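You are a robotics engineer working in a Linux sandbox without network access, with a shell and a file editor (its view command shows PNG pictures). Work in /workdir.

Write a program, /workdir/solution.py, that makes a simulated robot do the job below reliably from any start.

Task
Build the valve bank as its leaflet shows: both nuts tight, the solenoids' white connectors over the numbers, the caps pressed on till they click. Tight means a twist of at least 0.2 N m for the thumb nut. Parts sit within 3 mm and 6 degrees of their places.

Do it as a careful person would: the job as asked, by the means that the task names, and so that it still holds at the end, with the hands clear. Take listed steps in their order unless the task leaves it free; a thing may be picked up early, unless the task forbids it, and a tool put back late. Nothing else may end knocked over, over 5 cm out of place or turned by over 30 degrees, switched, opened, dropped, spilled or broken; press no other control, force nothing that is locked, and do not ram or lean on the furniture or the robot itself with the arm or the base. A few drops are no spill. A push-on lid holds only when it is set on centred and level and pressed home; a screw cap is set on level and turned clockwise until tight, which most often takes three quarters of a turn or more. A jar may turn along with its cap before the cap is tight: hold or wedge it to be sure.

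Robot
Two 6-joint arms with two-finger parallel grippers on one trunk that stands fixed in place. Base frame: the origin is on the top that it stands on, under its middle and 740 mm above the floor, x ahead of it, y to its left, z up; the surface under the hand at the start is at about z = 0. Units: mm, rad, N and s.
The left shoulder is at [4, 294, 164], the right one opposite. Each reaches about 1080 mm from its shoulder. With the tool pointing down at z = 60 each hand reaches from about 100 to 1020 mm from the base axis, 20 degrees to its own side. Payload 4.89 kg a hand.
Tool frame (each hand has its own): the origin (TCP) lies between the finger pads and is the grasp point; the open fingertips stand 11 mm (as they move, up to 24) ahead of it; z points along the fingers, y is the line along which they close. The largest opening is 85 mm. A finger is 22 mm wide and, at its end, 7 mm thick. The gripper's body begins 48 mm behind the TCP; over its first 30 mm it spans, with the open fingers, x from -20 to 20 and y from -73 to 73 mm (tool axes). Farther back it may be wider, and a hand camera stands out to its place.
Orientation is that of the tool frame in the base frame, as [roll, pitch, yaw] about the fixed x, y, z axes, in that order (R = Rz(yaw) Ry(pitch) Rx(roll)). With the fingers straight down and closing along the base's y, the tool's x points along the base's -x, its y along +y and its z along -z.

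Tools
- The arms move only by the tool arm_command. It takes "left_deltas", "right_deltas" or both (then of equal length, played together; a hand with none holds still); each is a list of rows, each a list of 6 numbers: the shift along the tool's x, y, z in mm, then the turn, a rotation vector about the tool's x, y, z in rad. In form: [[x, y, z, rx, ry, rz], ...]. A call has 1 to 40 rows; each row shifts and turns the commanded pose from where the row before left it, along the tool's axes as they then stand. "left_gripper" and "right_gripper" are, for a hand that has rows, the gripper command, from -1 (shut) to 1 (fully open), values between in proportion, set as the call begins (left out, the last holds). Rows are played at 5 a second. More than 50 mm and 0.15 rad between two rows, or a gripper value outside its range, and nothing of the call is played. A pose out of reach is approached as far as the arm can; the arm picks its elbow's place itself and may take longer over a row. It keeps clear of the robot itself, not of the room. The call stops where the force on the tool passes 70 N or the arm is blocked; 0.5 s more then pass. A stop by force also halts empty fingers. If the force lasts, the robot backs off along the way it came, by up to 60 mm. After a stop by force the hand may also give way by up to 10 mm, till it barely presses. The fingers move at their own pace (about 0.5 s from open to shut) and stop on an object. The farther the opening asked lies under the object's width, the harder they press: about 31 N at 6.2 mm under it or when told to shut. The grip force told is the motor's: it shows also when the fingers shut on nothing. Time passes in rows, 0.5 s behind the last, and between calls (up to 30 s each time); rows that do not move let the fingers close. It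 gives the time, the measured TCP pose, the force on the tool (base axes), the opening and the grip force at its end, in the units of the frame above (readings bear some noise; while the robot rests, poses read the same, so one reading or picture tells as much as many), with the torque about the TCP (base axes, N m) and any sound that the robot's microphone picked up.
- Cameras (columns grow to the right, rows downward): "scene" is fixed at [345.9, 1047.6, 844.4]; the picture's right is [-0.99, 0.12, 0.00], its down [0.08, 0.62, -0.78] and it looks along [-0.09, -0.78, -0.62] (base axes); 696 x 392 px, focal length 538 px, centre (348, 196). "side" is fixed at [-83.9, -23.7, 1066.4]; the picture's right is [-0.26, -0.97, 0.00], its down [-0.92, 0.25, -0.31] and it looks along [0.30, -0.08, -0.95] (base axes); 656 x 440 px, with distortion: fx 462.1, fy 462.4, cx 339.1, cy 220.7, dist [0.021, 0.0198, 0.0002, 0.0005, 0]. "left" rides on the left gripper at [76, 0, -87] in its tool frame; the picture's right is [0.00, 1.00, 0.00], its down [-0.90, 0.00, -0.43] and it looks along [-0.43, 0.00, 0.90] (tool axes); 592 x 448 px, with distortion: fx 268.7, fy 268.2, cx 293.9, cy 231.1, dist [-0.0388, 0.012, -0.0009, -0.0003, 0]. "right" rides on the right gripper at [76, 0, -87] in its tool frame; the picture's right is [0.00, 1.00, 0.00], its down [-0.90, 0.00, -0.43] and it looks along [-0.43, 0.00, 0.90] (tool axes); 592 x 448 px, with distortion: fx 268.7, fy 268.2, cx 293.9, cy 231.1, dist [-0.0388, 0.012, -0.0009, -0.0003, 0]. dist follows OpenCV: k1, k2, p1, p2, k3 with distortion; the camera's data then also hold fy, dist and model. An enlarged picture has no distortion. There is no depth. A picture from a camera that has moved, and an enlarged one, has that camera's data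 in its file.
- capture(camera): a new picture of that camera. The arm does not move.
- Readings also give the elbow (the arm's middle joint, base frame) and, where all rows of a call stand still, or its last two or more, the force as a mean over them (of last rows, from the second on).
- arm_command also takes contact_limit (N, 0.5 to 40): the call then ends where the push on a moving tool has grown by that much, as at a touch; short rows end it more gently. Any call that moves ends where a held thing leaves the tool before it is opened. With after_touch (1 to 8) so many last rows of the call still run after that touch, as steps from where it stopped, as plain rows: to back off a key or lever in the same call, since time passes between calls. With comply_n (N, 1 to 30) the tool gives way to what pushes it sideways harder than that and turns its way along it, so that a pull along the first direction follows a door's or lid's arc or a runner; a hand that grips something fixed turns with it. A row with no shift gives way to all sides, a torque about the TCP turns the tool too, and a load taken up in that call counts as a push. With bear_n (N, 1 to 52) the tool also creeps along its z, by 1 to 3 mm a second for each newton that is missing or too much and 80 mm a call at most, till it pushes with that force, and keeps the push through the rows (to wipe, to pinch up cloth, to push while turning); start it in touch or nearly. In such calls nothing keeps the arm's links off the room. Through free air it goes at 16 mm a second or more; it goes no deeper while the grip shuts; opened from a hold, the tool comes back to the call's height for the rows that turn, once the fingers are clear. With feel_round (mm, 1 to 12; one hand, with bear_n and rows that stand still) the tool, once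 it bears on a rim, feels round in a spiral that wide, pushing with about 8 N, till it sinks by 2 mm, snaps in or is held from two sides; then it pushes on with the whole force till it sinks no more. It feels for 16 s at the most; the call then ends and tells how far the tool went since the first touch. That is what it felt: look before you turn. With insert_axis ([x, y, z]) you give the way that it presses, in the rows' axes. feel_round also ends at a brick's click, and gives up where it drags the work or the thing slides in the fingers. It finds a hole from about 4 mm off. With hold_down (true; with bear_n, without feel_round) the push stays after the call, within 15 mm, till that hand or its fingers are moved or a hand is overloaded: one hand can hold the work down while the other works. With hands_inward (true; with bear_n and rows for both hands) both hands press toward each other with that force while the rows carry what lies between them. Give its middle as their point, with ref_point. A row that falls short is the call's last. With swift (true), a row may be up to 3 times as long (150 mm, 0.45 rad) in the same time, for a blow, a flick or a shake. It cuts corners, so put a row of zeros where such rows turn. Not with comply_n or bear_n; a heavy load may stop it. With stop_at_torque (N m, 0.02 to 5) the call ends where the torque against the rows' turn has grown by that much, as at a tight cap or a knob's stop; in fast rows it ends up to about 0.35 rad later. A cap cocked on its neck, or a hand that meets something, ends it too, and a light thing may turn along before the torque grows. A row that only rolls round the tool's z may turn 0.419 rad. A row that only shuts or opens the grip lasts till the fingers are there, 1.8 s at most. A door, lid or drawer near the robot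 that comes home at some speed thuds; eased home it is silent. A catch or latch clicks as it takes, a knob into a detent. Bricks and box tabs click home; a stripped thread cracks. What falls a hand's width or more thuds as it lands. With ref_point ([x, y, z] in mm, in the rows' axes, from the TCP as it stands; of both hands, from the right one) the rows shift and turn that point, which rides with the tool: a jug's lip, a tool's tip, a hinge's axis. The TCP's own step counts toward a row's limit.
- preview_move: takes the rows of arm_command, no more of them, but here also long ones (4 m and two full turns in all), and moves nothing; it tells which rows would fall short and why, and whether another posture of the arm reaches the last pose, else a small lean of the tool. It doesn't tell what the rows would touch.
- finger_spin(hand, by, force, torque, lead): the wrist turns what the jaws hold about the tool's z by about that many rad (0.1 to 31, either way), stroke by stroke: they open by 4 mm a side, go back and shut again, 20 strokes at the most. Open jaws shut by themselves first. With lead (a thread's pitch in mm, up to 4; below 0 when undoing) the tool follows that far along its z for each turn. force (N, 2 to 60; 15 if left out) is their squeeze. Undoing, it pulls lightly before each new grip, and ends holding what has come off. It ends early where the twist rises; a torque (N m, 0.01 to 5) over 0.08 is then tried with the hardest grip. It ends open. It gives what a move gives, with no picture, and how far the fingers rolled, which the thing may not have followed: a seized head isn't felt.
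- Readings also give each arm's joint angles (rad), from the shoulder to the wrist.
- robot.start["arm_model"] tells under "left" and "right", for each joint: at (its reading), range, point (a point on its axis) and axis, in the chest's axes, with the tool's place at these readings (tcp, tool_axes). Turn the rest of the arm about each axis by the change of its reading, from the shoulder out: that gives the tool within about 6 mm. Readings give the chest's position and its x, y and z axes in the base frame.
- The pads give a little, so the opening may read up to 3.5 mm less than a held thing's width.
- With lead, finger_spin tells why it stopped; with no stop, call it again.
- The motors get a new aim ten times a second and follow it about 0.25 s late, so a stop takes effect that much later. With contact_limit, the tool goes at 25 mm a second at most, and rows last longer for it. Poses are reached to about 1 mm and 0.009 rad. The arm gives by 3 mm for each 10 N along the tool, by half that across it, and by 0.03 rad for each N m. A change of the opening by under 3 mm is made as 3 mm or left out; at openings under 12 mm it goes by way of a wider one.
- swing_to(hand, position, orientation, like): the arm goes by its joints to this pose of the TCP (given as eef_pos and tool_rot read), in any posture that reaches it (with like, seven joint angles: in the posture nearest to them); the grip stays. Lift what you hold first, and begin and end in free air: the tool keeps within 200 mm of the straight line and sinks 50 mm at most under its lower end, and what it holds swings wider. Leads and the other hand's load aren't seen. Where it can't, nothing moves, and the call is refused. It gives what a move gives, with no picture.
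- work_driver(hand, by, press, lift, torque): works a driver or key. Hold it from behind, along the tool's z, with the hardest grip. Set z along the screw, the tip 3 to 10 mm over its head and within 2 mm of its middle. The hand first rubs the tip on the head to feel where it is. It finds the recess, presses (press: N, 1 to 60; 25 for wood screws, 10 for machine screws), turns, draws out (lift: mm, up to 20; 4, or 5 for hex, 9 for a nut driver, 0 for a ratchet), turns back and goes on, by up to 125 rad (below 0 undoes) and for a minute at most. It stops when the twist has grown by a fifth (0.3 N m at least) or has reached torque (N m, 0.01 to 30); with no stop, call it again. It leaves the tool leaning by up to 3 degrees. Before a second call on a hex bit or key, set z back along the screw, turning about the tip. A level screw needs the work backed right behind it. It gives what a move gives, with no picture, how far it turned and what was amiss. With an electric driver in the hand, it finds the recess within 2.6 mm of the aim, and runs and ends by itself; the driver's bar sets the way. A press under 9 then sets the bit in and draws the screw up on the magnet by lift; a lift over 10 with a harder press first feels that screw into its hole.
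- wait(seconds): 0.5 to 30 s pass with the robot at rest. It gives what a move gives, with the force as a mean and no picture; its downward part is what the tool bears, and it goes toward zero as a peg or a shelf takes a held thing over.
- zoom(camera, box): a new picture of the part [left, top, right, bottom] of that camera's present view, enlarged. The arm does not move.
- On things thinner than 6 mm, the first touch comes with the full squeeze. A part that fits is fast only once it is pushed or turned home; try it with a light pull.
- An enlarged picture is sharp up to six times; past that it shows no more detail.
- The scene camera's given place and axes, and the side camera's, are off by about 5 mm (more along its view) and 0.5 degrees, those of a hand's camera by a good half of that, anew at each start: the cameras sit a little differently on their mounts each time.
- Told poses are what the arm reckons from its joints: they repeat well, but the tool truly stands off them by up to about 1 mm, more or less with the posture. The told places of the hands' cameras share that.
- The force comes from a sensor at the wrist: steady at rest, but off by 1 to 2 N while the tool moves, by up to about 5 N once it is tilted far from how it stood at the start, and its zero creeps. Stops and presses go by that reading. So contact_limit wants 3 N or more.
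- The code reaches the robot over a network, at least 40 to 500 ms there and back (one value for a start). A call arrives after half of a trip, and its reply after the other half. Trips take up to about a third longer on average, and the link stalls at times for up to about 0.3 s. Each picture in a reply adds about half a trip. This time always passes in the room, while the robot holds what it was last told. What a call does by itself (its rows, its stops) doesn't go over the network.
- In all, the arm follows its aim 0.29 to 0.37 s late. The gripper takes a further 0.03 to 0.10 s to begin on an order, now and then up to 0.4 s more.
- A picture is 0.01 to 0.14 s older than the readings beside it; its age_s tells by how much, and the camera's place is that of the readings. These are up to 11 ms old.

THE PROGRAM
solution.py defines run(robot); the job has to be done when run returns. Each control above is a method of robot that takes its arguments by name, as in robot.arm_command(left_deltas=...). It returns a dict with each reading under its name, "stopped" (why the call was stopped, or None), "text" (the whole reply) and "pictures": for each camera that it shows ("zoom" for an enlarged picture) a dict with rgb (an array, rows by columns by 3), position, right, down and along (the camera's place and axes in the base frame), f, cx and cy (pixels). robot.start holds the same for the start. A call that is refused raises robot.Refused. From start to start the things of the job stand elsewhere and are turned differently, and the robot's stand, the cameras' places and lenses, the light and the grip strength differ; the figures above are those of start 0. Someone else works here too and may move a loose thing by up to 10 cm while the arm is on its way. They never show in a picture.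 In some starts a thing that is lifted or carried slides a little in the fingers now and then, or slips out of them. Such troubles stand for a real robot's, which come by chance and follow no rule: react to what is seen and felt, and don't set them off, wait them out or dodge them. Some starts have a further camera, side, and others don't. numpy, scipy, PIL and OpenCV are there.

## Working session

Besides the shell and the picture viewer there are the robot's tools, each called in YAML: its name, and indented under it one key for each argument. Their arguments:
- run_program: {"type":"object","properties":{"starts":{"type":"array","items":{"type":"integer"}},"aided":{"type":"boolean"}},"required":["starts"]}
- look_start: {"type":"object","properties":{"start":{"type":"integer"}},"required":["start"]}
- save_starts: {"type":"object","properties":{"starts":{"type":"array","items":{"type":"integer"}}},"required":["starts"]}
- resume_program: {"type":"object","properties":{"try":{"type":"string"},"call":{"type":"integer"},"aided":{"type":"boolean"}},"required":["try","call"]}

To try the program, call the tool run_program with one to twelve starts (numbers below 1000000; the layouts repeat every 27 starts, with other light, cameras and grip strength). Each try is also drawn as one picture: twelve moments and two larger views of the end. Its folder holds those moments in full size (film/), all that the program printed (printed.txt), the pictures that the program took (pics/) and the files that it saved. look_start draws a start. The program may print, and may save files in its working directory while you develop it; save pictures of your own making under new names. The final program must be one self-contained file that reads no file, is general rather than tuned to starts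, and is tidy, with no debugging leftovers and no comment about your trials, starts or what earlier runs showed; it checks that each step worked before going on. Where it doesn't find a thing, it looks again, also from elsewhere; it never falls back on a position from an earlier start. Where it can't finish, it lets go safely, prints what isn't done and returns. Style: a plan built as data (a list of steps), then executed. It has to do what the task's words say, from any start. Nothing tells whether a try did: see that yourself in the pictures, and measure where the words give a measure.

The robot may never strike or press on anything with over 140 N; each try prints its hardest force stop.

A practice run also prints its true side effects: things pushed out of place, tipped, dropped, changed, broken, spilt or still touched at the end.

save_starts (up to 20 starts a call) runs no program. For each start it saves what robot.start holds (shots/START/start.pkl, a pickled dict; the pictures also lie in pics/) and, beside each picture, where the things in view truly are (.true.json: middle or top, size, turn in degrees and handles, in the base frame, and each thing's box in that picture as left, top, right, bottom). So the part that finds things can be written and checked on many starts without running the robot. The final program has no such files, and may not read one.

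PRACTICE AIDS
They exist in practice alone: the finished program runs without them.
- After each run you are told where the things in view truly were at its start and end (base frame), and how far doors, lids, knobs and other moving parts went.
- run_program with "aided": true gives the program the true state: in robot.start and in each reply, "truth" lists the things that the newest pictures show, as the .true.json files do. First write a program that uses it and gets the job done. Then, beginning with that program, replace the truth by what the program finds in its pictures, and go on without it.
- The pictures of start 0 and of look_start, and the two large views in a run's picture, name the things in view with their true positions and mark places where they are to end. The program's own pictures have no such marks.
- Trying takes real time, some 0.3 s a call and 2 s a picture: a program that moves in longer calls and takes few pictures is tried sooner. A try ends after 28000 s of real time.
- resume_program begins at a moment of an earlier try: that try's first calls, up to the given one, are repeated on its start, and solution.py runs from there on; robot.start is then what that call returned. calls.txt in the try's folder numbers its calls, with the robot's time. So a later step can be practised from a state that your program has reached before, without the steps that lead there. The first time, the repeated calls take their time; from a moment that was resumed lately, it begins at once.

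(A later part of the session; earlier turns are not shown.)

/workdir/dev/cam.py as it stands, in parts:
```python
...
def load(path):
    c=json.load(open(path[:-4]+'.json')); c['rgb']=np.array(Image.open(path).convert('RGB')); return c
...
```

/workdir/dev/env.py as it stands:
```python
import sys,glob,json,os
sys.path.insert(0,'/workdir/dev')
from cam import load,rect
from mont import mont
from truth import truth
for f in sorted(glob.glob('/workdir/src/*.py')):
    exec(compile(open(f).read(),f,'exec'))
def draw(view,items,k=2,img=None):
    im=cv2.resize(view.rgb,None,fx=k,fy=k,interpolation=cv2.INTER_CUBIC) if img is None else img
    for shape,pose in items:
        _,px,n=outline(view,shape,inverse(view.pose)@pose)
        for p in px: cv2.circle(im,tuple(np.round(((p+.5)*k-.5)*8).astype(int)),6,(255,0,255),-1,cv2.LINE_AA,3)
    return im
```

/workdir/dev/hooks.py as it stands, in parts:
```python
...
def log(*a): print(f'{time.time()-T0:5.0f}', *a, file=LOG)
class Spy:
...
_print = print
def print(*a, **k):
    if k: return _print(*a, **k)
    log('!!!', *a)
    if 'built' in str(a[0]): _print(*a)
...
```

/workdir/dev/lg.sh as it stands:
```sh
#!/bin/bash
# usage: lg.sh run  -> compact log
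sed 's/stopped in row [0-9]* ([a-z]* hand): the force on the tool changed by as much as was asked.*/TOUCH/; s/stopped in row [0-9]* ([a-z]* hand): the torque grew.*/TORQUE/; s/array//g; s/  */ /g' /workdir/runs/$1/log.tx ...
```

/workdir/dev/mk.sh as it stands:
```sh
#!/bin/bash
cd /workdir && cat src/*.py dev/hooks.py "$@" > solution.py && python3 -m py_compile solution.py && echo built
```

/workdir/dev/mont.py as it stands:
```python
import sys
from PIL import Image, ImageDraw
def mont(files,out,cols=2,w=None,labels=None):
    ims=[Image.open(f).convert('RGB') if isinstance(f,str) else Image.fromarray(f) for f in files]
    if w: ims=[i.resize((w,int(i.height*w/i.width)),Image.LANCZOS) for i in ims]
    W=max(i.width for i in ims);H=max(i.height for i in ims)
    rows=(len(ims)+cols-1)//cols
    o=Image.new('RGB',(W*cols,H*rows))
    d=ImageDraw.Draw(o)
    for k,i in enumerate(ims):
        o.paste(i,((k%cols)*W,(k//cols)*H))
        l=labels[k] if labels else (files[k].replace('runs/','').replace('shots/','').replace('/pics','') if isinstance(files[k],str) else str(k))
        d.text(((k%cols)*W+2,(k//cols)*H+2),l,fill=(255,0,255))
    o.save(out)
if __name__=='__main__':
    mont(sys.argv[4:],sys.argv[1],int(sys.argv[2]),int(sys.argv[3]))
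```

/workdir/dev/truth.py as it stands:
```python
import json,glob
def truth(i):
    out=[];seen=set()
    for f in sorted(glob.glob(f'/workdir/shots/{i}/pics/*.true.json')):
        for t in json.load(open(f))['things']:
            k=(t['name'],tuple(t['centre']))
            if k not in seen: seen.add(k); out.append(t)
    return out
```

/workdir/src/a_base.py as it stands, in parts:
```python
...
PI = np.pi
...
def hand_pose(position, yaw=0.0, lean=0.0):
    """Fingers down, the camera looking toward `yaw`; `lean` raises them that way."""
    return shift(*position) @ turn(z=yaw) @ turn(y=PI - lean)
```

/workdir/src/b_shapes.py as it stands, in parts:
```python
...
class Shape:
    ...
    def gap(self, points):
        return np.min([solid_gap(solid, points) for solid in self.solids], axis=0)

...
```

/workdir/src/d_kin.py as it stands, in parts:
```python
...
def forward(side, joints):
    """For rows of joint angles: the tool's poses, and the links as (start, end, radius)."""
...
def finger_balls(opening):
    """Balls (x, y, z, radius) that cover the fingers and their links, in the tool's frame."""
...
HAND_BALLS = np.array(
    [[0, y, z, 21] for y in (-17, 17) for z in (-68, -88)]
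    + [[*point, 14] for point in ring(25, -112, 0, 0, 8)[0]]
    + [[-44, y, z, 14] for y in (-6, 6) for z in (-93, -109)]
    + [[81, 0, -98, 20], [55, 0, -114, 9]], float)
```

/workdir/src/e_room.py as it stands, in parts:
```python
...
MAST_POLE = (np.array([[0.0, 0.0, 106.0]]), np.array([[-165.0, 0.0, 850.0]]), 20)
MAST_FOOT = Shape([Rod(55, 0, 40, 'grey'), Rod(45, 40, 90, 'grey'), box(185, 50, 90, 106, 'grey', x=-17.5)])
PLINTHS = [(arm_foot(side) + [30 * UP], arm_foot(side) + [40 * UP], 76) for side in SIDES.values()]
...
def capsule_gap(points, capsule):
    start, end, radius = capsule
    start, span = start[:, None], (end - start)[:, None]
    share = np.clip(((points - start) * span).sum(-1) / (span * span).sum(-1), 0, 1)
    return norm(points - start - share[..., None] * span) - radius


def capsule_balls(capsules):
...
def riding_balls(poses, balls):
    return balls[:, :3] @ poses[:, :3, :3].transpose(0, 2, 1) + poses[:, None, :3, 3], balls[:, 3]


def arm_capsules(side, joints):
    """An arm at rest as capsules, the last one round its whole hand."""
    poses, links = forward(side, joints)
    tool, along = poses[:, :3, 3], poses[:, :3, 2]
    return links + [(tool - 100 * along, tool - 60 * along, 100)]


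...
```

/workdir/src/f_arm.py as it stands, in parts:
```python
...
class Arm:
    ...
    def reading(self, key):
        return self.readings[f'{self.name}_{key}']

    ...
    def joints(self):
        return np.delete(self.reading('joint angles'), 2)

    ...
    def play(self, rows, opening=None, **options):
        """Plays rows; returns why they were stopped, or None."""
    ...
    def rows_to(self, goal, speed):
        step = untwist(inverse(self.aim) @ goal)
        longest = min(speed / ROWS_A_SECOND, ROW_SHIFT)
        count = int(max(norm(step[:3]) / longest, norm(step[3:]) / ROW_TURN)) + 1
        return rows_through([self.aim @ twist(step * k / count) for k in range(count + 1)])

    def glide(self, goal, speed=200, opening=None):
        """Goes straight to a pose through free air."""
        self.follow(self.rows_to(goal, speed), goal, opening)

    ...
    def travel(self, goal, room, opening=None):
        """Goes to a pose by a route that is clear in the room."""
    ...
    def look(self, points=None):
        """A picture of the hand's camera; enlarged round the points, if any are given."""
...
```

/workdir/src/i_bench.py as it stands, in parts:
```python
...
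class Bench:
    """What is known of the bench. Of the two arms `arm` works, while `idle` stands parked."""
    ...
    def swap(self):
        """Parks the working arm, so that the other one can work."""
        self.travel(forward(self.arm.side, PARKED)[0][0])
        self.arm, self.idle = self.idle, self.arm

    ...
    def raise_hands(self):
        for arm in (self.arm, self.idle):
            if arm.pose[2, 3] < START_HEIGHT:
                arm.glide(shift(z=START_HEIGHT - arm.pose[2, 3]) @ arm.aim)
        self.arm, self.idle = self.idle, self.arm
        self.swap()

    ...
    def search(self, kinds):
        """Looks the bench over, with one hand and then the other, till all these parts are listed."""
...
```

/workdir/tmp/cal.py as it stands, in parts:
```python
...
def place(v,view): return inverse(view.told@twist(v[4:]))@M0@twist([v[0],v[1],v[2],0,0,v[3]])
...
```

run_program:
  starts: [11,3]

```text
start 11: the program ran to its end; ended at 366 s after 1207 calls; force stops 0; side effects: none; picture: runs/025_start11/film.png
truly, at the start (base frame, mm): valve cartridge middle [371.0, 108.0, 39.0], turned 10.0 degrees; valve cartridge middle [84.0, 203.0, 39.0], turned 119.0 degrees; valve cartridge middle [424.0, 280.0, 39.0], turned -47.0 degrees; clamp bar middle [249.0, 341.0, 18.0], turned -89.0 degrees; red solenoid middle [325.0, -237.0, 16.0], turned -78.0 degrees; black solenoid middle [234.0, -212.0, 16.0], turned 147.0 degrees; green solenoid middle [220.0, -460.0, 16.0], turned -13.0 degrees; thumb nut middle [325.0, -450.0, 9.0], turned -21.0 degrees; thumb nut middle [43.0, -197.0, 9.0], turned -114.0 degrees; solenoid cap middle [78.0, 17.0, 8.0], turned -72.0 degrees; solenoid cap middle [302.0, -291.0, 8.0], turned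 -5.0 degrees; solenoid cap middle [387.0, -341.0, 8.0], turned -59.0 degrees; stock carton middle [599.0, 314.0, 45.0], turned -91.0 degrees; stock carton middle [599.0, 494.0, 60.0], turned -90.0 degrees; stock carton middle [599.0, -320.0, 50.0], turned -90.0 degrees; valve bank leaflet middle [528.0, -3.0, 133.0], turned -90.0 degrees
truly, at the end (base frame, mm): valve cartridge middle [371.0, 108.0, 39.0], turned 10.0 degrees; valve cartridge middle [84.0, 203.0, 39.0], turned 119.0 degrees; valve cartridge middle [424.0, 280.0, 39.0], turned -47.0 degrees; clamp bar middle [249.0, 341.0, 18.0], turned -89.0 degrees; red solenoid middle [325.0, -237.0, 16.0], turned -78.0 degrees; black solenoid middle [234.0, -212.0, 16.0], turned 147.0 degrees; green solenoid middle [220.0, -460.0, 16.0], turned -13.0 degrees; thumb nut middle [325.0, -450.0, 9.0], turned -21.0 degrees; thumb nut middle [43.0, -197.0, 9.0], turned -114.0 degrees; solenoid cap middle [78.0, 17.0, 8.0], turned -72.0 degrees; solenoid cap middle [302.0, -291.0, 8.0], turned -5.0 degrees; solenoid cap middle [387.0, -341.0, 8.0], turned -59.0 degrees; valve bank leaflet middle [528.0, -3.0, 133.0], turned -90.0 degrees; cartridge rack middle [327.0, 297.0, 10.0], turned -90.0 degrees
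left 1200

start 3: the program ran to its end; ended at 204 s after 1209 calls; force stops 0; side effects: none; picture: runs/025_start3/film.png
truly, at the start (base frame, mm): valve cartridge middle [392.0, 192.0, 39.0], turned 177.0 degrees; valve cartridge middle [384.0, 79.0, 39.0], turned -21.0 degrees; valve cartridge middle [389.0, -124.0, 39.0], turned 76.0 degrees; clamp bar middle [174.0, 204.0, 18.0], turned -73.0 degrees; red solenoid middle [213.0, -501.0, 16.0], turned -93.0 degrees; black solenoid middle [151.0, -174.0, 16.0], turned -39.0 degrees; green solenoid middle [329.0, -276.0, 16.0], turned 117.0 degrees; thumb nut middle [271.0, -374.0, 9.0], turned 75.0 degrees; thumb nut middle [98.0, -262.0, 9.0], turned -19.0 degrees; solenoid cap middle [164.0, -30.0, 8.0], turned -73.0 degrees; solenoid cap middle [349.0, -408.0, 8.0], turned 74.0 degrees; solenoid cap middle [375.0, -607.0, 8.0], turned -50.0 degrees; stock carton middle [599.0, 214.0, 45.0], turned -91.0 degrees; stock carton middle [599.0, -420.0, 50.0], turned -89.0 degrees; valve bank leaflet middle [537.0, -103.0, 133.0], turned -91.0 degrees; stock carton middle [599.0, 394.0, 60.0], turned -89.0 degrees
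truly, at the end (base frame, mm): valve cartridge middle [392.0, 192.0, 39.0], turned 177.0 degrees; valve cartridge middle [384.0, 79.0, 39.0], turned -21.0 degrees; valve cartridge middle [389.0, -124.0, 39.0], turned 76.0 degrees; clamp bar middle [174.0, 204.0, 18.0], turned -73.0 degrees; red solenoid middle [213.0, -501.0, 16.0], turned -93.0 degrees; black solenoid middle [151.0, -174.0, 16.0], turned -39.0 degrees; green solenoid middle [329.0, -276.0, 16.0], turned 117.0 degrees; thumb nut middle [271.0, -374.0, 9.0], turned 75.0 degrees; thumb nut middle [98.0, -262.0, 9.0], turned -19.0 degrees; solenoid cap middle [164.0, -30.0, 8.0], turned -73.0 degrees; solenoid cap middle [349.0, -408.0, 8.0], turned 74.0 degrees; solenoid cap middle [375.0, -607.0, 8.0], turned -50.0 degrees; valve bank leaflet middle [537.0, -103.0, 133.0], turned -91.0 degrees; cartridge rack middle [327.0, 197.0, 10.0], turned -90.0 degrees; bar rest middle [174.0, 204.0, 7.0], turned -73.0 degrees
right 1200
```

```bash
cd /workdir; cat > tmp/c6.py <<'E'
import sys,pickle,re; sys.path.insert(0,'/workdir/dev')
from env import *
from collections import Counter, defaultdict
np.set_printoptions(suppress=True,precision=1,linewidth=200)
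def feats(side,Q,other,op):
    poses,links=forward(side,Q)
    post,*oth=arm_capsules(-side,other); hb=HAND_BALLS
    groups={'upper':capsule_balls(links[2:3]),'elbow':capsule_balls(links[3:4]),'fore':capsule_balls(links[4:5]),'w1':capsule_balls(links[5:6]),'w2':capsule_balls(links[6:7]),'w3':capsule_balls(links[7:8]),
      'hand':riding_balls(poses,hb[:16]),'cam':riding_balls(poses,hb[16:]),'fing':riding_balls(poses,finger_balls(op))}
    g={}
    for n,(c,r) in groups.items():
        T={'Opost':post,'Ohous':oth[0],'Oupper':oth[1],'Oelbow':oth[2],'Ofore':oth[3],'pole':MAST_POLE,'plinthO':PLINTHS[side>0]}
        if n not in('upper','elbow','fore'): T.update({'post':links[0],'hous':links[1],'upper':links[2],'plinth':PLINTHS[side<0]})
        for k,cap in T.items(): g[n,k]=(capsule_gap(c,cap)-r).min(-1)
        g[n,'foot']=(MAST_FOOT.gap(c)-r).min(-1)
    return g
ok,bad=defaultdict(list),[]
for run in ('025_start11','025_start3'):
  for d in pickle.load(open(f'runs/{run}/prev.pkl','rb')):
    m=re.search(r'\(row (\d+): ([^;]*); short by ([\d.]+) mm',d['text'])
    f=feats(d['side'],d['qs'],d['other'],d['opening'])
    k=int(m[1])-1 if m else len(d['qs'])
    if k>0:
        for x in f: ok[x].append(f[x][:max(k-1,1)].min())
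    if m: bad.append(({x:f[x][k] for x in f},m[2],float(m[3]),k,d['side']))
print(Counter(b[1] for b in bad))
lo={x:np.min(v) for x,v in ok.items()}
by=defaultdict(list)
for f,why,s,k,side in bad:
    x=min(f,key=lambda x:f[x]-min(lo[x],45)); by[x].append((f[x],s,why[-8:],side))
for x in sorted(lo):
    if lo[x]<60 or x in by:
        v=np.array([t[0] for t in by.get(x,[])]); print(x,'ok min %.0f'%lo[x],'p1 %.0f'%np.percentile(ok[x],1),'| bad',len(v),np.percentile(v,[50,90,100]) if len(v) else '',dict(Counter(t[2:] for t in by.get(x,[]))))
E
python3 tmp/c6.py
```

```text
Counter({"the arm would meet the robot's body": 440, 'the arm would meet the other arm': 63})
('cam', 'Ohous') ok min 28 p1 45 | bad 6 [33.2 34.5 34.8] {('ther arm', 1): 3, ('ther arm', -1): 3}
('cam', 'Opost') ok min 10 p1 20 | bad 16 [12.9 15.5 24.1] {('ther arm', 1): 7, ("t's body", 1): 1, ('ther arm', -1): 6, ("t's body", -1): 2}
('cam', 'Oupper') ok min 36 p1 80 | bad 0  {}
('cam', 'foot') ok min -8 p1 0 | bad 0  {}
('cam', 'hous') ok min 15 p1 22 | bad 6 [17.1 18.7 19.4] {("t's body", 1): 2, ("t's body", -1): 4}
('cam', 'plinth') ok min 59 p1 95 | bad 0  {}
('cam', 'plinthO') ok min 27 p1 46 | bad 1 [29.5 29.5 29.5] {('ther arm', -1): 1}
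('cam', 'pole') ok min -6 p1 6 | bad 5 [-6.2 -4.8 -4.4] {("t's body", 1): 3, ("t's body", -1): 2}
('cam', 'post') ok min 29 p1 54 | bad 0  {}
('cam', 'upper') ok min 29 p1 37 | bad 17 [30.9 34.3 35.3] {("t's body", 1): 10, ("t's body", -1): 7}
('elbow', 'pole') ok min 8 p1 23 | bad 0  {}
('fing', 'Ohous') ok min 29 p1 40 | bad 8 [32.8 36.1 36.6] {("t's body", 1): 1, ('ther arm', 1): 3, ('ther arm', -1): 3, ("t's body", -1): 1}
('fing', 'Opost') ok min 6 p1 20 | bad 23 [13.7 20.  21.6] {('ther arm', 1): 12, ('ther arm', -1): 11}
('fing', 'Oupper') ok min 34 p1 73 | bad 0  {}
('fing', 'foot') ok min -20 p1 -8 | bad 4 [-3.3 -1.9 -1.8] {("t's body", 1): 3, ("t's body", -1): 1}
('fing', 'hous') ok min 14 p1 29 | bad 0  {}
('fing', 'plinth') ok min 17 p1 50 | bad 3 [24.2 26.8 27.4] {("t's body", -1): 3}
('fing', 'plinthO') ok min 21 p1 31 | bad 39 [27.2 30.7 33.3] {("t's body", 1): 20, ("t's body", -1): 17, ('ther arm', -1): 2}
('fing', 'pole') ok min -2 p1 11 | bad 6 [-4.2 -2.1 -2.1] {("t's body", 1): 3, ("t's body", -1): 3}
('fing', 'post') ok min 30 p1 52 | bad 2 [35.4 40.3 41.5] {("t's body", -1): 2}
('fing', 'upper') ok min 33 p1 42 | bad 62 [39.2 41.7 42.6] {("t's body", 1): 30, ("t's body", -1): 32}
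('fore', 'foot') ok min 56 p1 112 | bad 1 [42.3 42.3 42.3] {("t's body", -1): 1}
('fore', 'pole') ok min 32 p1 63 | bad 1 [28. 28. 28.] {("t's body", -1): 1}
('hand', 'Ohous') ok min 31 p1 48 | bad 1 [36.2 36.2 36.2] {("t's body", 1): 1}
('hand', 'Opost') ok min 11 p1 25 | bad 6 [13.3 14.5 14.8] {('ther arm', 1): 2, ('ther arm', -1): 4}
('hand', 'Oupper') ok min 37 p1 77 | bad 0  {}
('hand', 'foot') ok min -13 p1 1 | bad 2 [-5.9 -2.9 -2.1] {("t's body", -1): 2}
('hand', 'hous') ok min 26 p1 32 | bad 7 [23.1 25.2 25.4] {("t's body", 1): 2, ("t's body", -1): 5}
('hand', 'plinthO') ok min 30 p1 48 | bad 2 [31.8 33.4 33.7] {('ther arm', -1): 1, ("t's body", -1): 1}
('hand', 'pole') ok min -5 p1 19 | bad 0  {}
('hand', 'post') ok min 58 p1 78 | bad 0  {}
('hand', 'upper') ok min 38 p1 43 | bad 10 [34.4 37.4 37.6] {("t's body", 1): 4, ("t's body", -1): 6}
('upper', 'pole') ok min 33 p1 39 | bad 82 [36.6 38.3 44.1] {("t's body", 1): 34, ('ther arm', 1): 1, ("t's body", -1): 46, ('ther arm', -1): 1}
('w1', 'foot') ok min -4 p1 59 | bad 0  {}
('w1', 'hous') ok min 48 p1 52 | bad 0  {}
('w1', 'plinth') ok min 57 p1 120 | bad 0  {}
('w1', 'pole') ok min -6 p1 4 | bad 3 [-9.5  1.2  3.9] {("t's body", 1): 1, ("t's body", -1): 2}
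('w1', 'post') ok min 36 p1 39 | bad 100 [36.4 37.8 44.2] {("t's body", 1): 60, ("t's body", -1): 40}
('w1', 'upper') ok min 46 p1 50 | bad 1 [42.4 42.4 42.4] {("t's body", 1): 1}
('w2', 'Oelbow') ok min 36 p1 77 | bad 0  {}
('w2', 'Ofore') ok min 33 p1 79 | bad 0  {}
('w2', 'Ohous') ok min 31 p1 73 | bad 0  {}
('w2', 'Opost') ok min 12 p1 53 | bad 0  {}
('w2', 'Oupper') ok min 30 p1 64 | bad 0  {}
('w2', 'foot') ok min -8 p1 54 | bad 0  {}
('w2', 'hous') ok min 38 p1 45 | bad 2 [36.2 38.  38.4] {("t's body", 1): 1, ("t's body", -1): 1}
('w2', 'pole') ok min -6 p1 1 | bad 51 [ 5.2  9.1 12.6] {("t's body", 1): 25, ("t's body", -1): 26}
('w2', 'upper') ok min 37 p1 41 | bad 29 [37.7 39.3 39.9] {("t's body", 1): 13, ("t's body", -1): 16}
('w3', 'Oelbow') ok min 36 p1 72 | bad 0  {}
('w3', 'Ofore') ok min 32 p1 75 | bad 0  {}
('w3', 'Ohous') ok min 35 p1 55 | bad 1 [30. 30. 30.] {('ther arm', 1): 1}
('w3', 'Opost') ok min 15 p1 36 | bad 2 [14.1 14.6 14.8] {('ther arm', 1): 2}
('w3', 'Oupper') ok min 37 p1 67 | bad 0  {}
('w3', 'foot') ok min -2 p1 26 | bad 0  {}
('w3', 'hous') ok min 50 p1 56 | bad 2 [48.7 50.2 50.6] {("t's body", -1): 2}
('w3', 'plinthO') ok min 57 p1 75 | bad 1 [47.5 47.5 47.5] {("t's body", 1): 1}
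('w3', 'pole') ok min -6 p1 26 | bad 1 [-9.4 -9.4 -9.4] {("t's body", 1): 1}
('w3', 'upper') ok min 53 p1 66 | bad 0  {}
```

```bash
cd /workdir; cat > tmp/r26.py <<'E'
def run(robot):
    robot=Spy(robot)
    b=Bench(robot)
    b.raise_hands()
    b.floor=100
    b.bounds[0,1]=-560
    if b.arm.name!='left': b.swap()
    b.travel(hand_pose((250,-100,480),-PI/2-0.4,1.0))
    b.arm.look()
    b.swap()
    a=b.arm
    for q0,q1,q2 in ((0.98,-0.1,2.2),(0.5,-0.1,2.2),(1.2,0.0,2.0)):
        q=np.array([q0,q1,q2,q1+q2-0.5,1.7,0.5])
        b.bounds[0,1]=-590
        b.travel(forward(-1,q)[0][0])
        for k in range(200):
            q[1]-=0.01; q[2]-=0.004; q[3]-=0.014
            P,links=forward(-1,q)
            st=a.play(a.rows_to(P[0],100))
            keys=[x for x in a.readings if 'lean' in x]
            P2,links=forward(-1,a.joints)
            e=links[4][0][0]
            if st or keys or abs(a.joints[1]-q[1])>0.006:
                _print(q0,k,st,keys,a.joints.round(3),q.round(3),'elbow',e.round(),a.reading('elbow'),'model y',round(min(links[3][0][0][1]-55,e[1]-38)))
                b.idle.look()
                break
        q[1]+=0.15; q[3]+=0.15
        a.glide(forward(-1,q)[0][0])
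E
dev/mk.sh tmp/r26.py
```

```text
built
```

run_program:
  starts: [7]

```text
start 7: the program ran to its end; ended at 142 s after 139 calls; force stops 0; side effects: none; picture: runs/026_start7/film.png
truly, at the start (base frame, mm): valve cartridge middle [159.0, 52.0, 39.0], turned -170.0 degrees; valve cartridge middle [377.0, 142.0, 39.0], turned 121.0 degrees; valve cartridge middle [350.0, -61.0, 39.0], turned -22.0 degrees; clamp bar middle [212.0, 332.0, 18.0], turned -91.0 degrees; red solenoid middle [313.0, -465.0, 16.0], turned 65.0 degrees; black solenoid middle [249.0, -293.0, 16.0], turned -38.0 degrees; green solenoid middle [386.0, -316.0, 16.0], turned 33.0 degrees; thumb nut middle [340.0, -238.0, 9.0], turned -82.0 degrees; thumb nut middle [63.0, -285.0, 9.0], turned 74.0 degrees; solenoid cap middle [100.0, -6.0, 8.0], turned -30.0 degrees; solenoid cap middle [396.0, -145.0, 8.0], turned 74.0 degrees; solenoid cap middle [346.0, -179.0, 8.0], turned -135.0 degrees; stock carton middle [599.0, 314.0, 45.0], turned -91.0 degrees; stock carton middle [599.0, 494.0, 60.0], turned -90.0 degrees; valve bank leaflet middle [528.0, -3.0, 133.0], turned -90.0 degrees; stock carton middle [599.0, -320.0, 50.0], turned -90.0 degrees
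truly, at the end (base frame, mm): valve cartridge middle [159.0, 52.0, 39.0], turned -170.0 degrees; valve cartridge middle [377.0, 142.0, 39.0], turned 121.0 degrees; valve cartridge middle [350.0, -61.0, 39.0], turned -22.0 degrees; clamp bar middle [212.0, 332.0, 18.0], turned -91.0 degrees; red solenoid middle [313.0, -465.0, 16.0], turned 65.0 degrees; black solenoid middle [249.0, -293.0, 16.0], turned -38.0 degrees; green solenoid middle [386.0, -316.0, 16.0], turned 33.0 degrees; thumb nut middle [340.0, -238.0, 9.0], turned -82.0 degrees; thumb nut middle [63.0, -285.0, 9.0], turned 74.0 degrees; solenoid cap middle [100.0, -6.0, 8.0], turned -30.0 degrees; solenoid cap middle [396.0, -145.0, 8.0], turned 74.0 degrees; solenoid cap middle [346.0, -179.0, 8.0], turned -135.0 degrees
0.98 24 None ['the right forearm leant on something, up to 44 N'] [ 0.98 -0.35  2.1   1.25  1.7   0.5 ] [ 0.98 -0.35  2.1   1.25  1.7   0.5 ] elbow [ -26. -536.  564.] [-26.0, -536.0, 564.1] model y -580
0.5 60 None ['the right forearm leant on something, up to 5 N'] [ 0.49 -0.71  1.96  0.75  1.7   0.49] [ 0.5  -0.71  1.96  0.75  1.7   0.5 ] elbow [-187. -545.  486.] [-187.0, -545.1, 485.9] model y -583
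1.2 28 None ['the right forearm leant on something, up to 5 N'] [ 1.2  -0.29  1.89  1.1   1.7   0.5 ] [ 1.2  -0.29  1.88  1.09  1.7   0.5 ] elbow [   9. -531.  571.] [9.1, -530.0, 571.0] model y -578
```

```bash
cd /workdir; ls runs/026_start7/pics; python3 dev/mont.py tmp/a.png 2 700 $(ls runs/026_start7/pics/*left.png | tail -4)
```

```text
000_left.json
000_left.png
000_right.json
000_right.png
000_scene.json
000_scene.png
000_side.json
000_side.png
001_left.json
001_left.png
002_right.json
002_right.png
010_left.json
010_left.png
047_left.json
047_left.png
123_left.json
123_left.png
160_left.json
160_left.png
```

View /workdir/tmp/a.png

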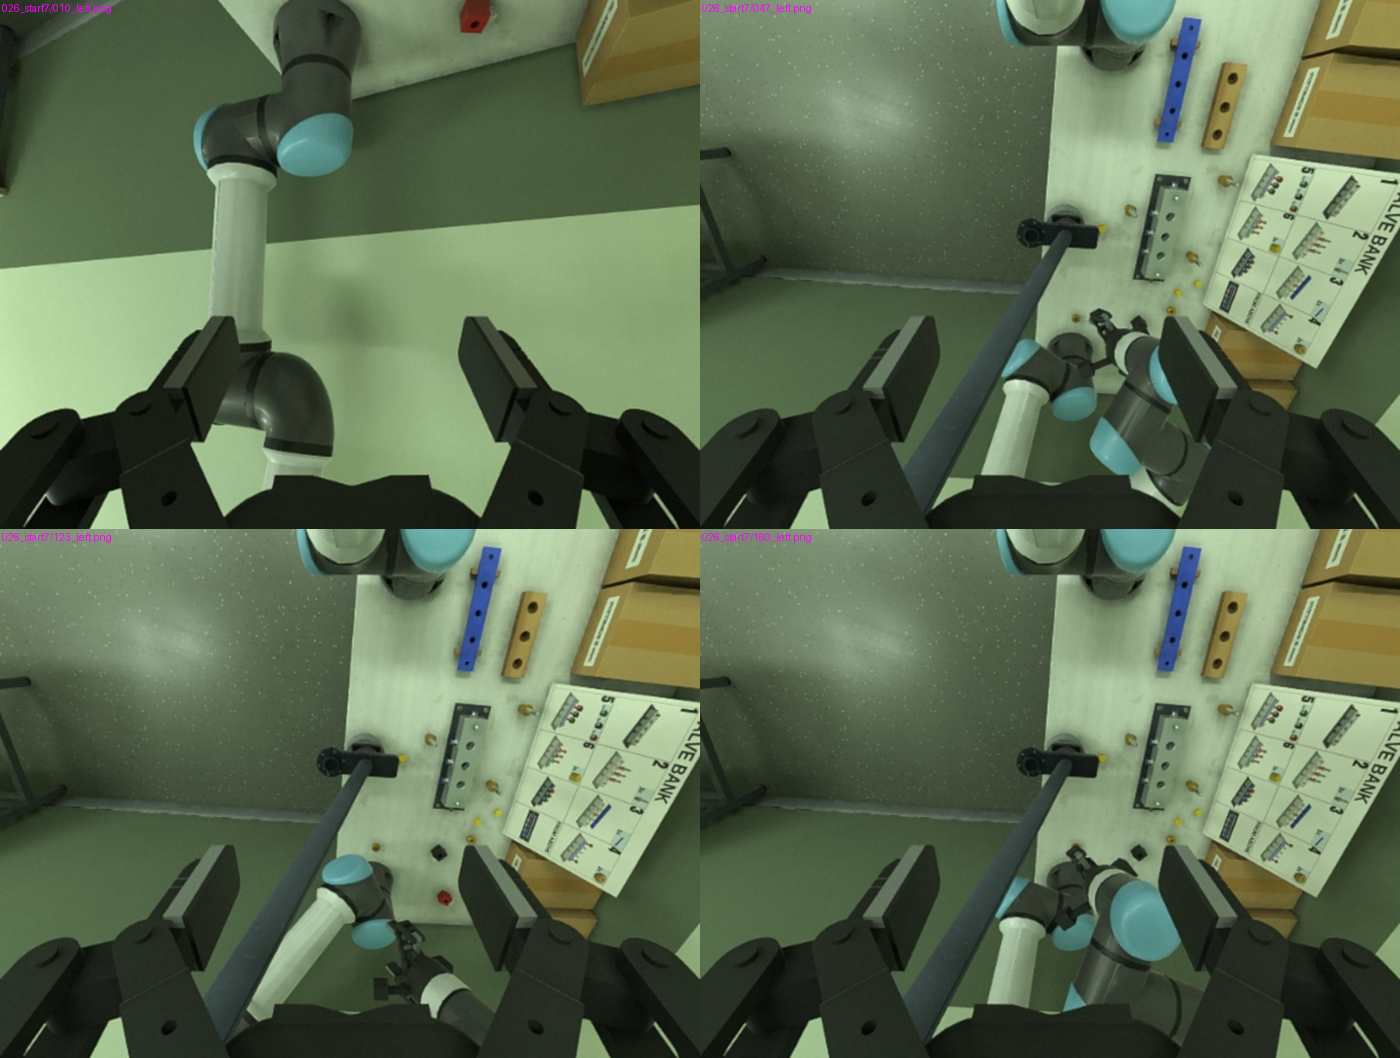

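```bash
cd /workdir
python3 - <<'E'
import re,glob,pickle,collections,numpy as np
R=collections.defaultdict(list)
for f in glob.glob('runs/023_*/log.txt'):
    L=open(f).read().split('\n')
    for a,b in zip(L,L[1:]):
        m=re.search(r'confirm\d+ \[(.*?)\] yaw (\S+) s (\S+)',a)
        if m: R[b.split('DONE ')[-1].split(' ')[0]].append([*map(float,m[1].split()),float(m[2]),float(m[3])])
np.set_printoptions(precision=2,suppress=True)
for k,v in R.items(): v=np.array(v); print(k,len(v),'min',v.min(0),'max',v.max(0))
for f in sorted(glob.glob('runs/023_*/gripped*.pkl')):
    d=pickle.load(open(f,'rb'))
    if d['kind']=='clamp bar': print(f,d['held'][:3,3])
E
grep -h "press " runs/023_*/log.txt | cut -c1-110 | head -12; grep -h "left " runs/023_*/log.txt | grep tcp | awk '{print $4}' | sort -n | uniq -c | awk '{printf "%s:%s ",$2,$1}'
```

```text
cartridge 23 min [-0.74 -0.54 -1.22 -0.    0.78] max [ 0.7   1.62  1.09 -0.    0.93]
clamp 7 min [-0.1  -0.91  0.34 -0.4   0.88] max [0.44 0.36 0.7  0.1  0.95]
thumb 14 min [-0.84 -1.54  0.65 -0.    0.82] max [ 0.81  0.46  2.09 -0.    0.97]
red 7 min [-0.15 -0.21 -1.28 -0.5   0.93] max [ 0.57  0.96 -0.3   0.3   0.96]
black 7 min [-0.58 -2.45 -1.45 -0.6   0.92] max [ 0.76  0.44 -0.31  0.1   0.99]
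green 6 min [-0.54 -1.51 -1.23 -0.7   0.91] max [ 0.49 -0.04 -0.17  0.6   0.99]
cap 17 min [-0.25 -0.71 -0.12  0.    0.97] max [0.54 0.31 1.79 0.   1.  ]
 1051 [435]    press 26 105.8058359867408 tcp [253.8  49.  130.7] F [-0.7, 2.3, 9.6] Tz 0.0 w 0.0 g 14.8 q5 -0
 1139 [471]    press 26 106.83283839259035 tcp [253.3  -3.2 131.8] F [-0.6, 2.3, 8.9] Tz 0.0 w 0.0 g 14.3 q5 -
 1211 [506]    press 26 106.99983503914193 tcp [253.9 -55.1 132. ] F [-0.2, 1.9, 9.0] Tz 0.0 w 0.0 g 14.4 q5 -
 1260 [465]    press 26 107.56885636496885 tcp [253.9  48.6 132.5] F [-1.7, 1.8, 8.4] Tz 0.0 w 0.0 g 16.2 q5 -
 1352 [500]    press 26 106.56284662146997 tcp [254.3  -3.  131.4] F [-0.6, 1.6, 9.7] Tz 0.0 w 0.0 g 15.5 q5 -
 1442 [533]    press 26 106.87783575142542 tcp [253.6 -55.4 131.8] F [-1.5, 2.3, 10.4] Tz -0.01 w 0.0 g 15.5 q
 1245 [501]    press 26 107.39384989351377 tcp [254.1  49.2 132.4] F [-1.7, 1.2, 6.9] Tz 0.02 w 0.0 g 15.3 q5 
 1325 [534]    press 26 107.68683950208752 tcp [254.   -3.2 132.5] F [-2.5, 1.9, 9.5] Tz 0.01 w 0.0 g 14.7 q5 
 1413 [570]    press 26 106.4838357318158 tcp [254.3 -55.3 131.4] F [-1.7, 1.6, 10.5] Tz 0.0 w 0.0 g 15.2 q5 -
 1172 [458]    press 26 106.46284031843619 tcp [253.4 -50.6 131.3] F [-1.9, 1.3, 8.8] Tz 0.01 w 0.0 g 25.6 q5 
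 1307 [524]    press 26 107.0778342754278 tcp [ 254.  -102.1  132. ] F [0.0, 1.1, 8.7] Tz 0.0 w 0.0 g 26.3 q5 
 1125 [435]    press 26 106.88084015160767 tcp [254.   49.  131.8] F [-2.1, 1.9, 8.5] Tz -0.01 w 0.0 g 29.6 q5
-2.2:1 -1.2:1 -1.0:2 -0.9:1 -0.7:1 -0.6:5 -0.5:6 -0.4:9 -0.3:8 -0.2:18 -0.1:8 -0.0:1 0.0:4 stopped:6 0.1:4 0.2:6 0.3:4 0.4:1 0.5:1 4.0:1 5.5:1 5.6:1 5.7:1 7.7:1 9.1:1 9.7:2 10.4:1 10.5:1 10.6:1 10.7:3 10.8:3 10.9:2 11.0:1 11.1:1 11.2:1 11.4:1 12.8:1 13.6:1 14.4:1 14.5:1 14.6:1 16.2:1 16.8:1 17.0:2 17.1:1 17.2:2 17.3:2 17.4:2 17.6:1 17.7:3 17.8:1 18.1:1 19.2:1 19.5:1 20.4:1 22.2:1 24.6:1 32.5:3 32.6:1 32.7:1 32.8:1 32.9:5 33.0:2 33.1:1 33.2:3 33.3:1 33.6:4 34.3:1 40.6:1 50.2:1 50.9:4 51.0:1 51.1:2 51.2:4 51.3:2 51.4:2 51.5:2 51.8:2 58.4:1 58.8:1 59.0:2 59.3:1 59.9:2 Traceback (most recent call last):
  File "<stdin>", line 12, in <module>
TypeError: 'NoneType' object is not subscriptable
```

```bash
cd /workdir; python3 - <<'E'
import glob,pickle,numpy as np
np.set_printoptions(precision=1,suppress=True)
for f in sorted(glob.glob('runs/02[23]_*/gripped*.pkl')):
    d=pickle.load(open(f,'rb'))
    if d.get('kind')=='clamp bar': print(f,(np.linalg.inv(d['tool'])@d['place'])[:3,3])
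E
for s in 1 2 4 6 7 9 11; do dev/lg.sh 023_start$s | grep -A2 "near.*clamp" | grep gauge; done; dev/lg.sh 023_start7 | grep -B1 -A14 "\[2[0-9][0-9]\] started" | head -40
```

```text
runs/022_start0/gripped033.pkl [ 0.6  0.3 24.8]
runs/022_start3/gripped033.pkl [-0.   0.5 24.6]
runs/022_start5/gripped056.pkl [-0.4 -0.9 25.1]
runs/022_start8/gripped037.pkl [-0.5 -0.4 24.9]
runs/023_start1/gripped033.pkl [ 0.2 -0.3 25. ]
runs/023_start1/gripped038.pkl [ 0.2 -0.3 24.2]
runs/023_start11/gripped094.pkl [-0.5 -0.8 24.6]
runs/023_start2/gripped041.pkl [-0.3  0.3 24.3]
runs/023_start4/gripped037.pkl [ 0.2  0.6 25.2]
runs/023_start6/gripped033.pkl [-0.2  1.3 26.1]
runs/023_start7/gripped033.pkl [-0.2  0.5 24.6]
runs/023_start9/gripped033.pkl [-0.2 -0.5 24.6]
 320 [161] gauge034 w 36.1 still 0.42 of 50 med 0.46 slide [-0.2 0. ] 9.0 s 0.70 true [-0.4 0.2 0. ] -90.0 10
 375 [186] gauge039 w 36.1 still 0.93 of 46 med 0.08 slide [ 0.2 -0.5] 0.2 s 0.88 true [-0.3 1. -0.2] -90.0 0
 474 [202] gauge042 w 36.0 still 0.78 of 45 med 0.12 slide [ 0.1 -0.7] 0.9 s 0.87 true [ 0.3 -0.7 -0.1] -90.0 0
 333 [176] gauge038 w 36.0 still 0.89 of 46 med 0.10 slide [ 0.3 -0.8] 0.1 s 0.86 true [ 0.5 1.3 -0.3] -90.0 0
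 370 [157] gauge034 w 35.9 still 0.81 of 48 med 0.08 slide [ 0.3 -0.9] 0.7 s 0.87 true [ 1. -0.7 0.1] -90.0 0
 373 [163] gauge034 w 35.9 still 0.91 of 45 med 0.11 slide [ 0.3 -0.7] 0.5 s 0.90 true [ 0.4 -0.2 0.1] -90.0 0
 341 [160] gauge034 w 35.8 still 0.94 of 52 med 0.07 slide [ 0.4 -0.9] 0.3 s 0.89 true [-0.5 0.3 -0.2] -90.0 0
 1045 [462] gauge095 w 36.0 still 0.92 of 64 med 0.05 slide [ 0.4 -0.6] -0.2 s 0.78 true [-0.6 0.3 -0.2] -90.0 0
 646 [274] left 0.1 tcp [ 253.5 -102.9 96.7] F [-0.6, -1.2, 3.9] Tz 0.03 w 25.2 g 39.8 q5 -2.50
 660 [275] started tcp [ 253.7 -103.1 95.5] F [3.3, -1.4, 3.6] Tz 0.04 w 25.2 g 39.8 q5 2.83
 662 [276] TOUCH
 662 [276] pulled tcp [ 253.7 -103.2 95.5] F [1.2, -0.5, 0.3] Tz 0.0 w 25.2 g 39.4 q5 2.83
 675 [282] stroke None tcp [ 253.4 -103.7 94.3] F [3.0, -3.3, 0.4] Tz 0.03 w 25.2 g 39.4 q5 2.83
 688 [286] stroke None tcp [ 253.6 -103.2 93.1] F [3.2, -0.7, 0.5] Tz 0.03 w 24.8 g 39.6 q5 2.84
 701 [290] stroke None tcp [ 253.4 -103.6 91.9] F [3.0, -3.0, 0.5] Tz 0.04 w 24.8 g 39.3 q5 2.83
 714 [294] stroke None tcp [ 253.8 -103.3 90.8] F [3.7, -0.1, 0.6] Tz 0.05 w 25.2 g 39.9 q5 2.83
 728 [298] stroke None tcp [ 253.5 -103.5 89.1] F [3.7, -0.3, 0.6] Tz 0.05 w 25.2 g 39.6 q5 2.83
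 741 [302] stroke None tcp [ 253.9 -103. 88.3] F [3.4, 0.2, 0.4] Tz 0.12 w 25.2 g 39.7 q5 2.83
 751 [306] TORQUE
 751 [306] stroke stopped in row 3 (right hand): the torqu tcp [ 253.5 -102.5 87.6] F [0.4, -0.7, 0.8] Tz -0.24 w 24.4 g 39.9 q5 -1.71
 758 [310] TORQUE
 758 [310] check stopped in row 3 (right hand): the torqu tcp [ 253.6 -103. 87.5] F [0.2, -1.3, 0.1] Tz -0.23 w 25.2 g 39.8 q5 -2.50
 768 [311] wrench None tcp [ 253.6 -102.6 87.3] F [0.0, 0.5, 0.7] Tz 0.22 w 25.2 g 39.8 q5 -1.45
 769 [312] opened None tcp [ 253.6 -102.6 87.3] F [-0.5, -0.4, 0.4] Tz 0.02 w 35.1 g 0.0 q5 -1.44
```

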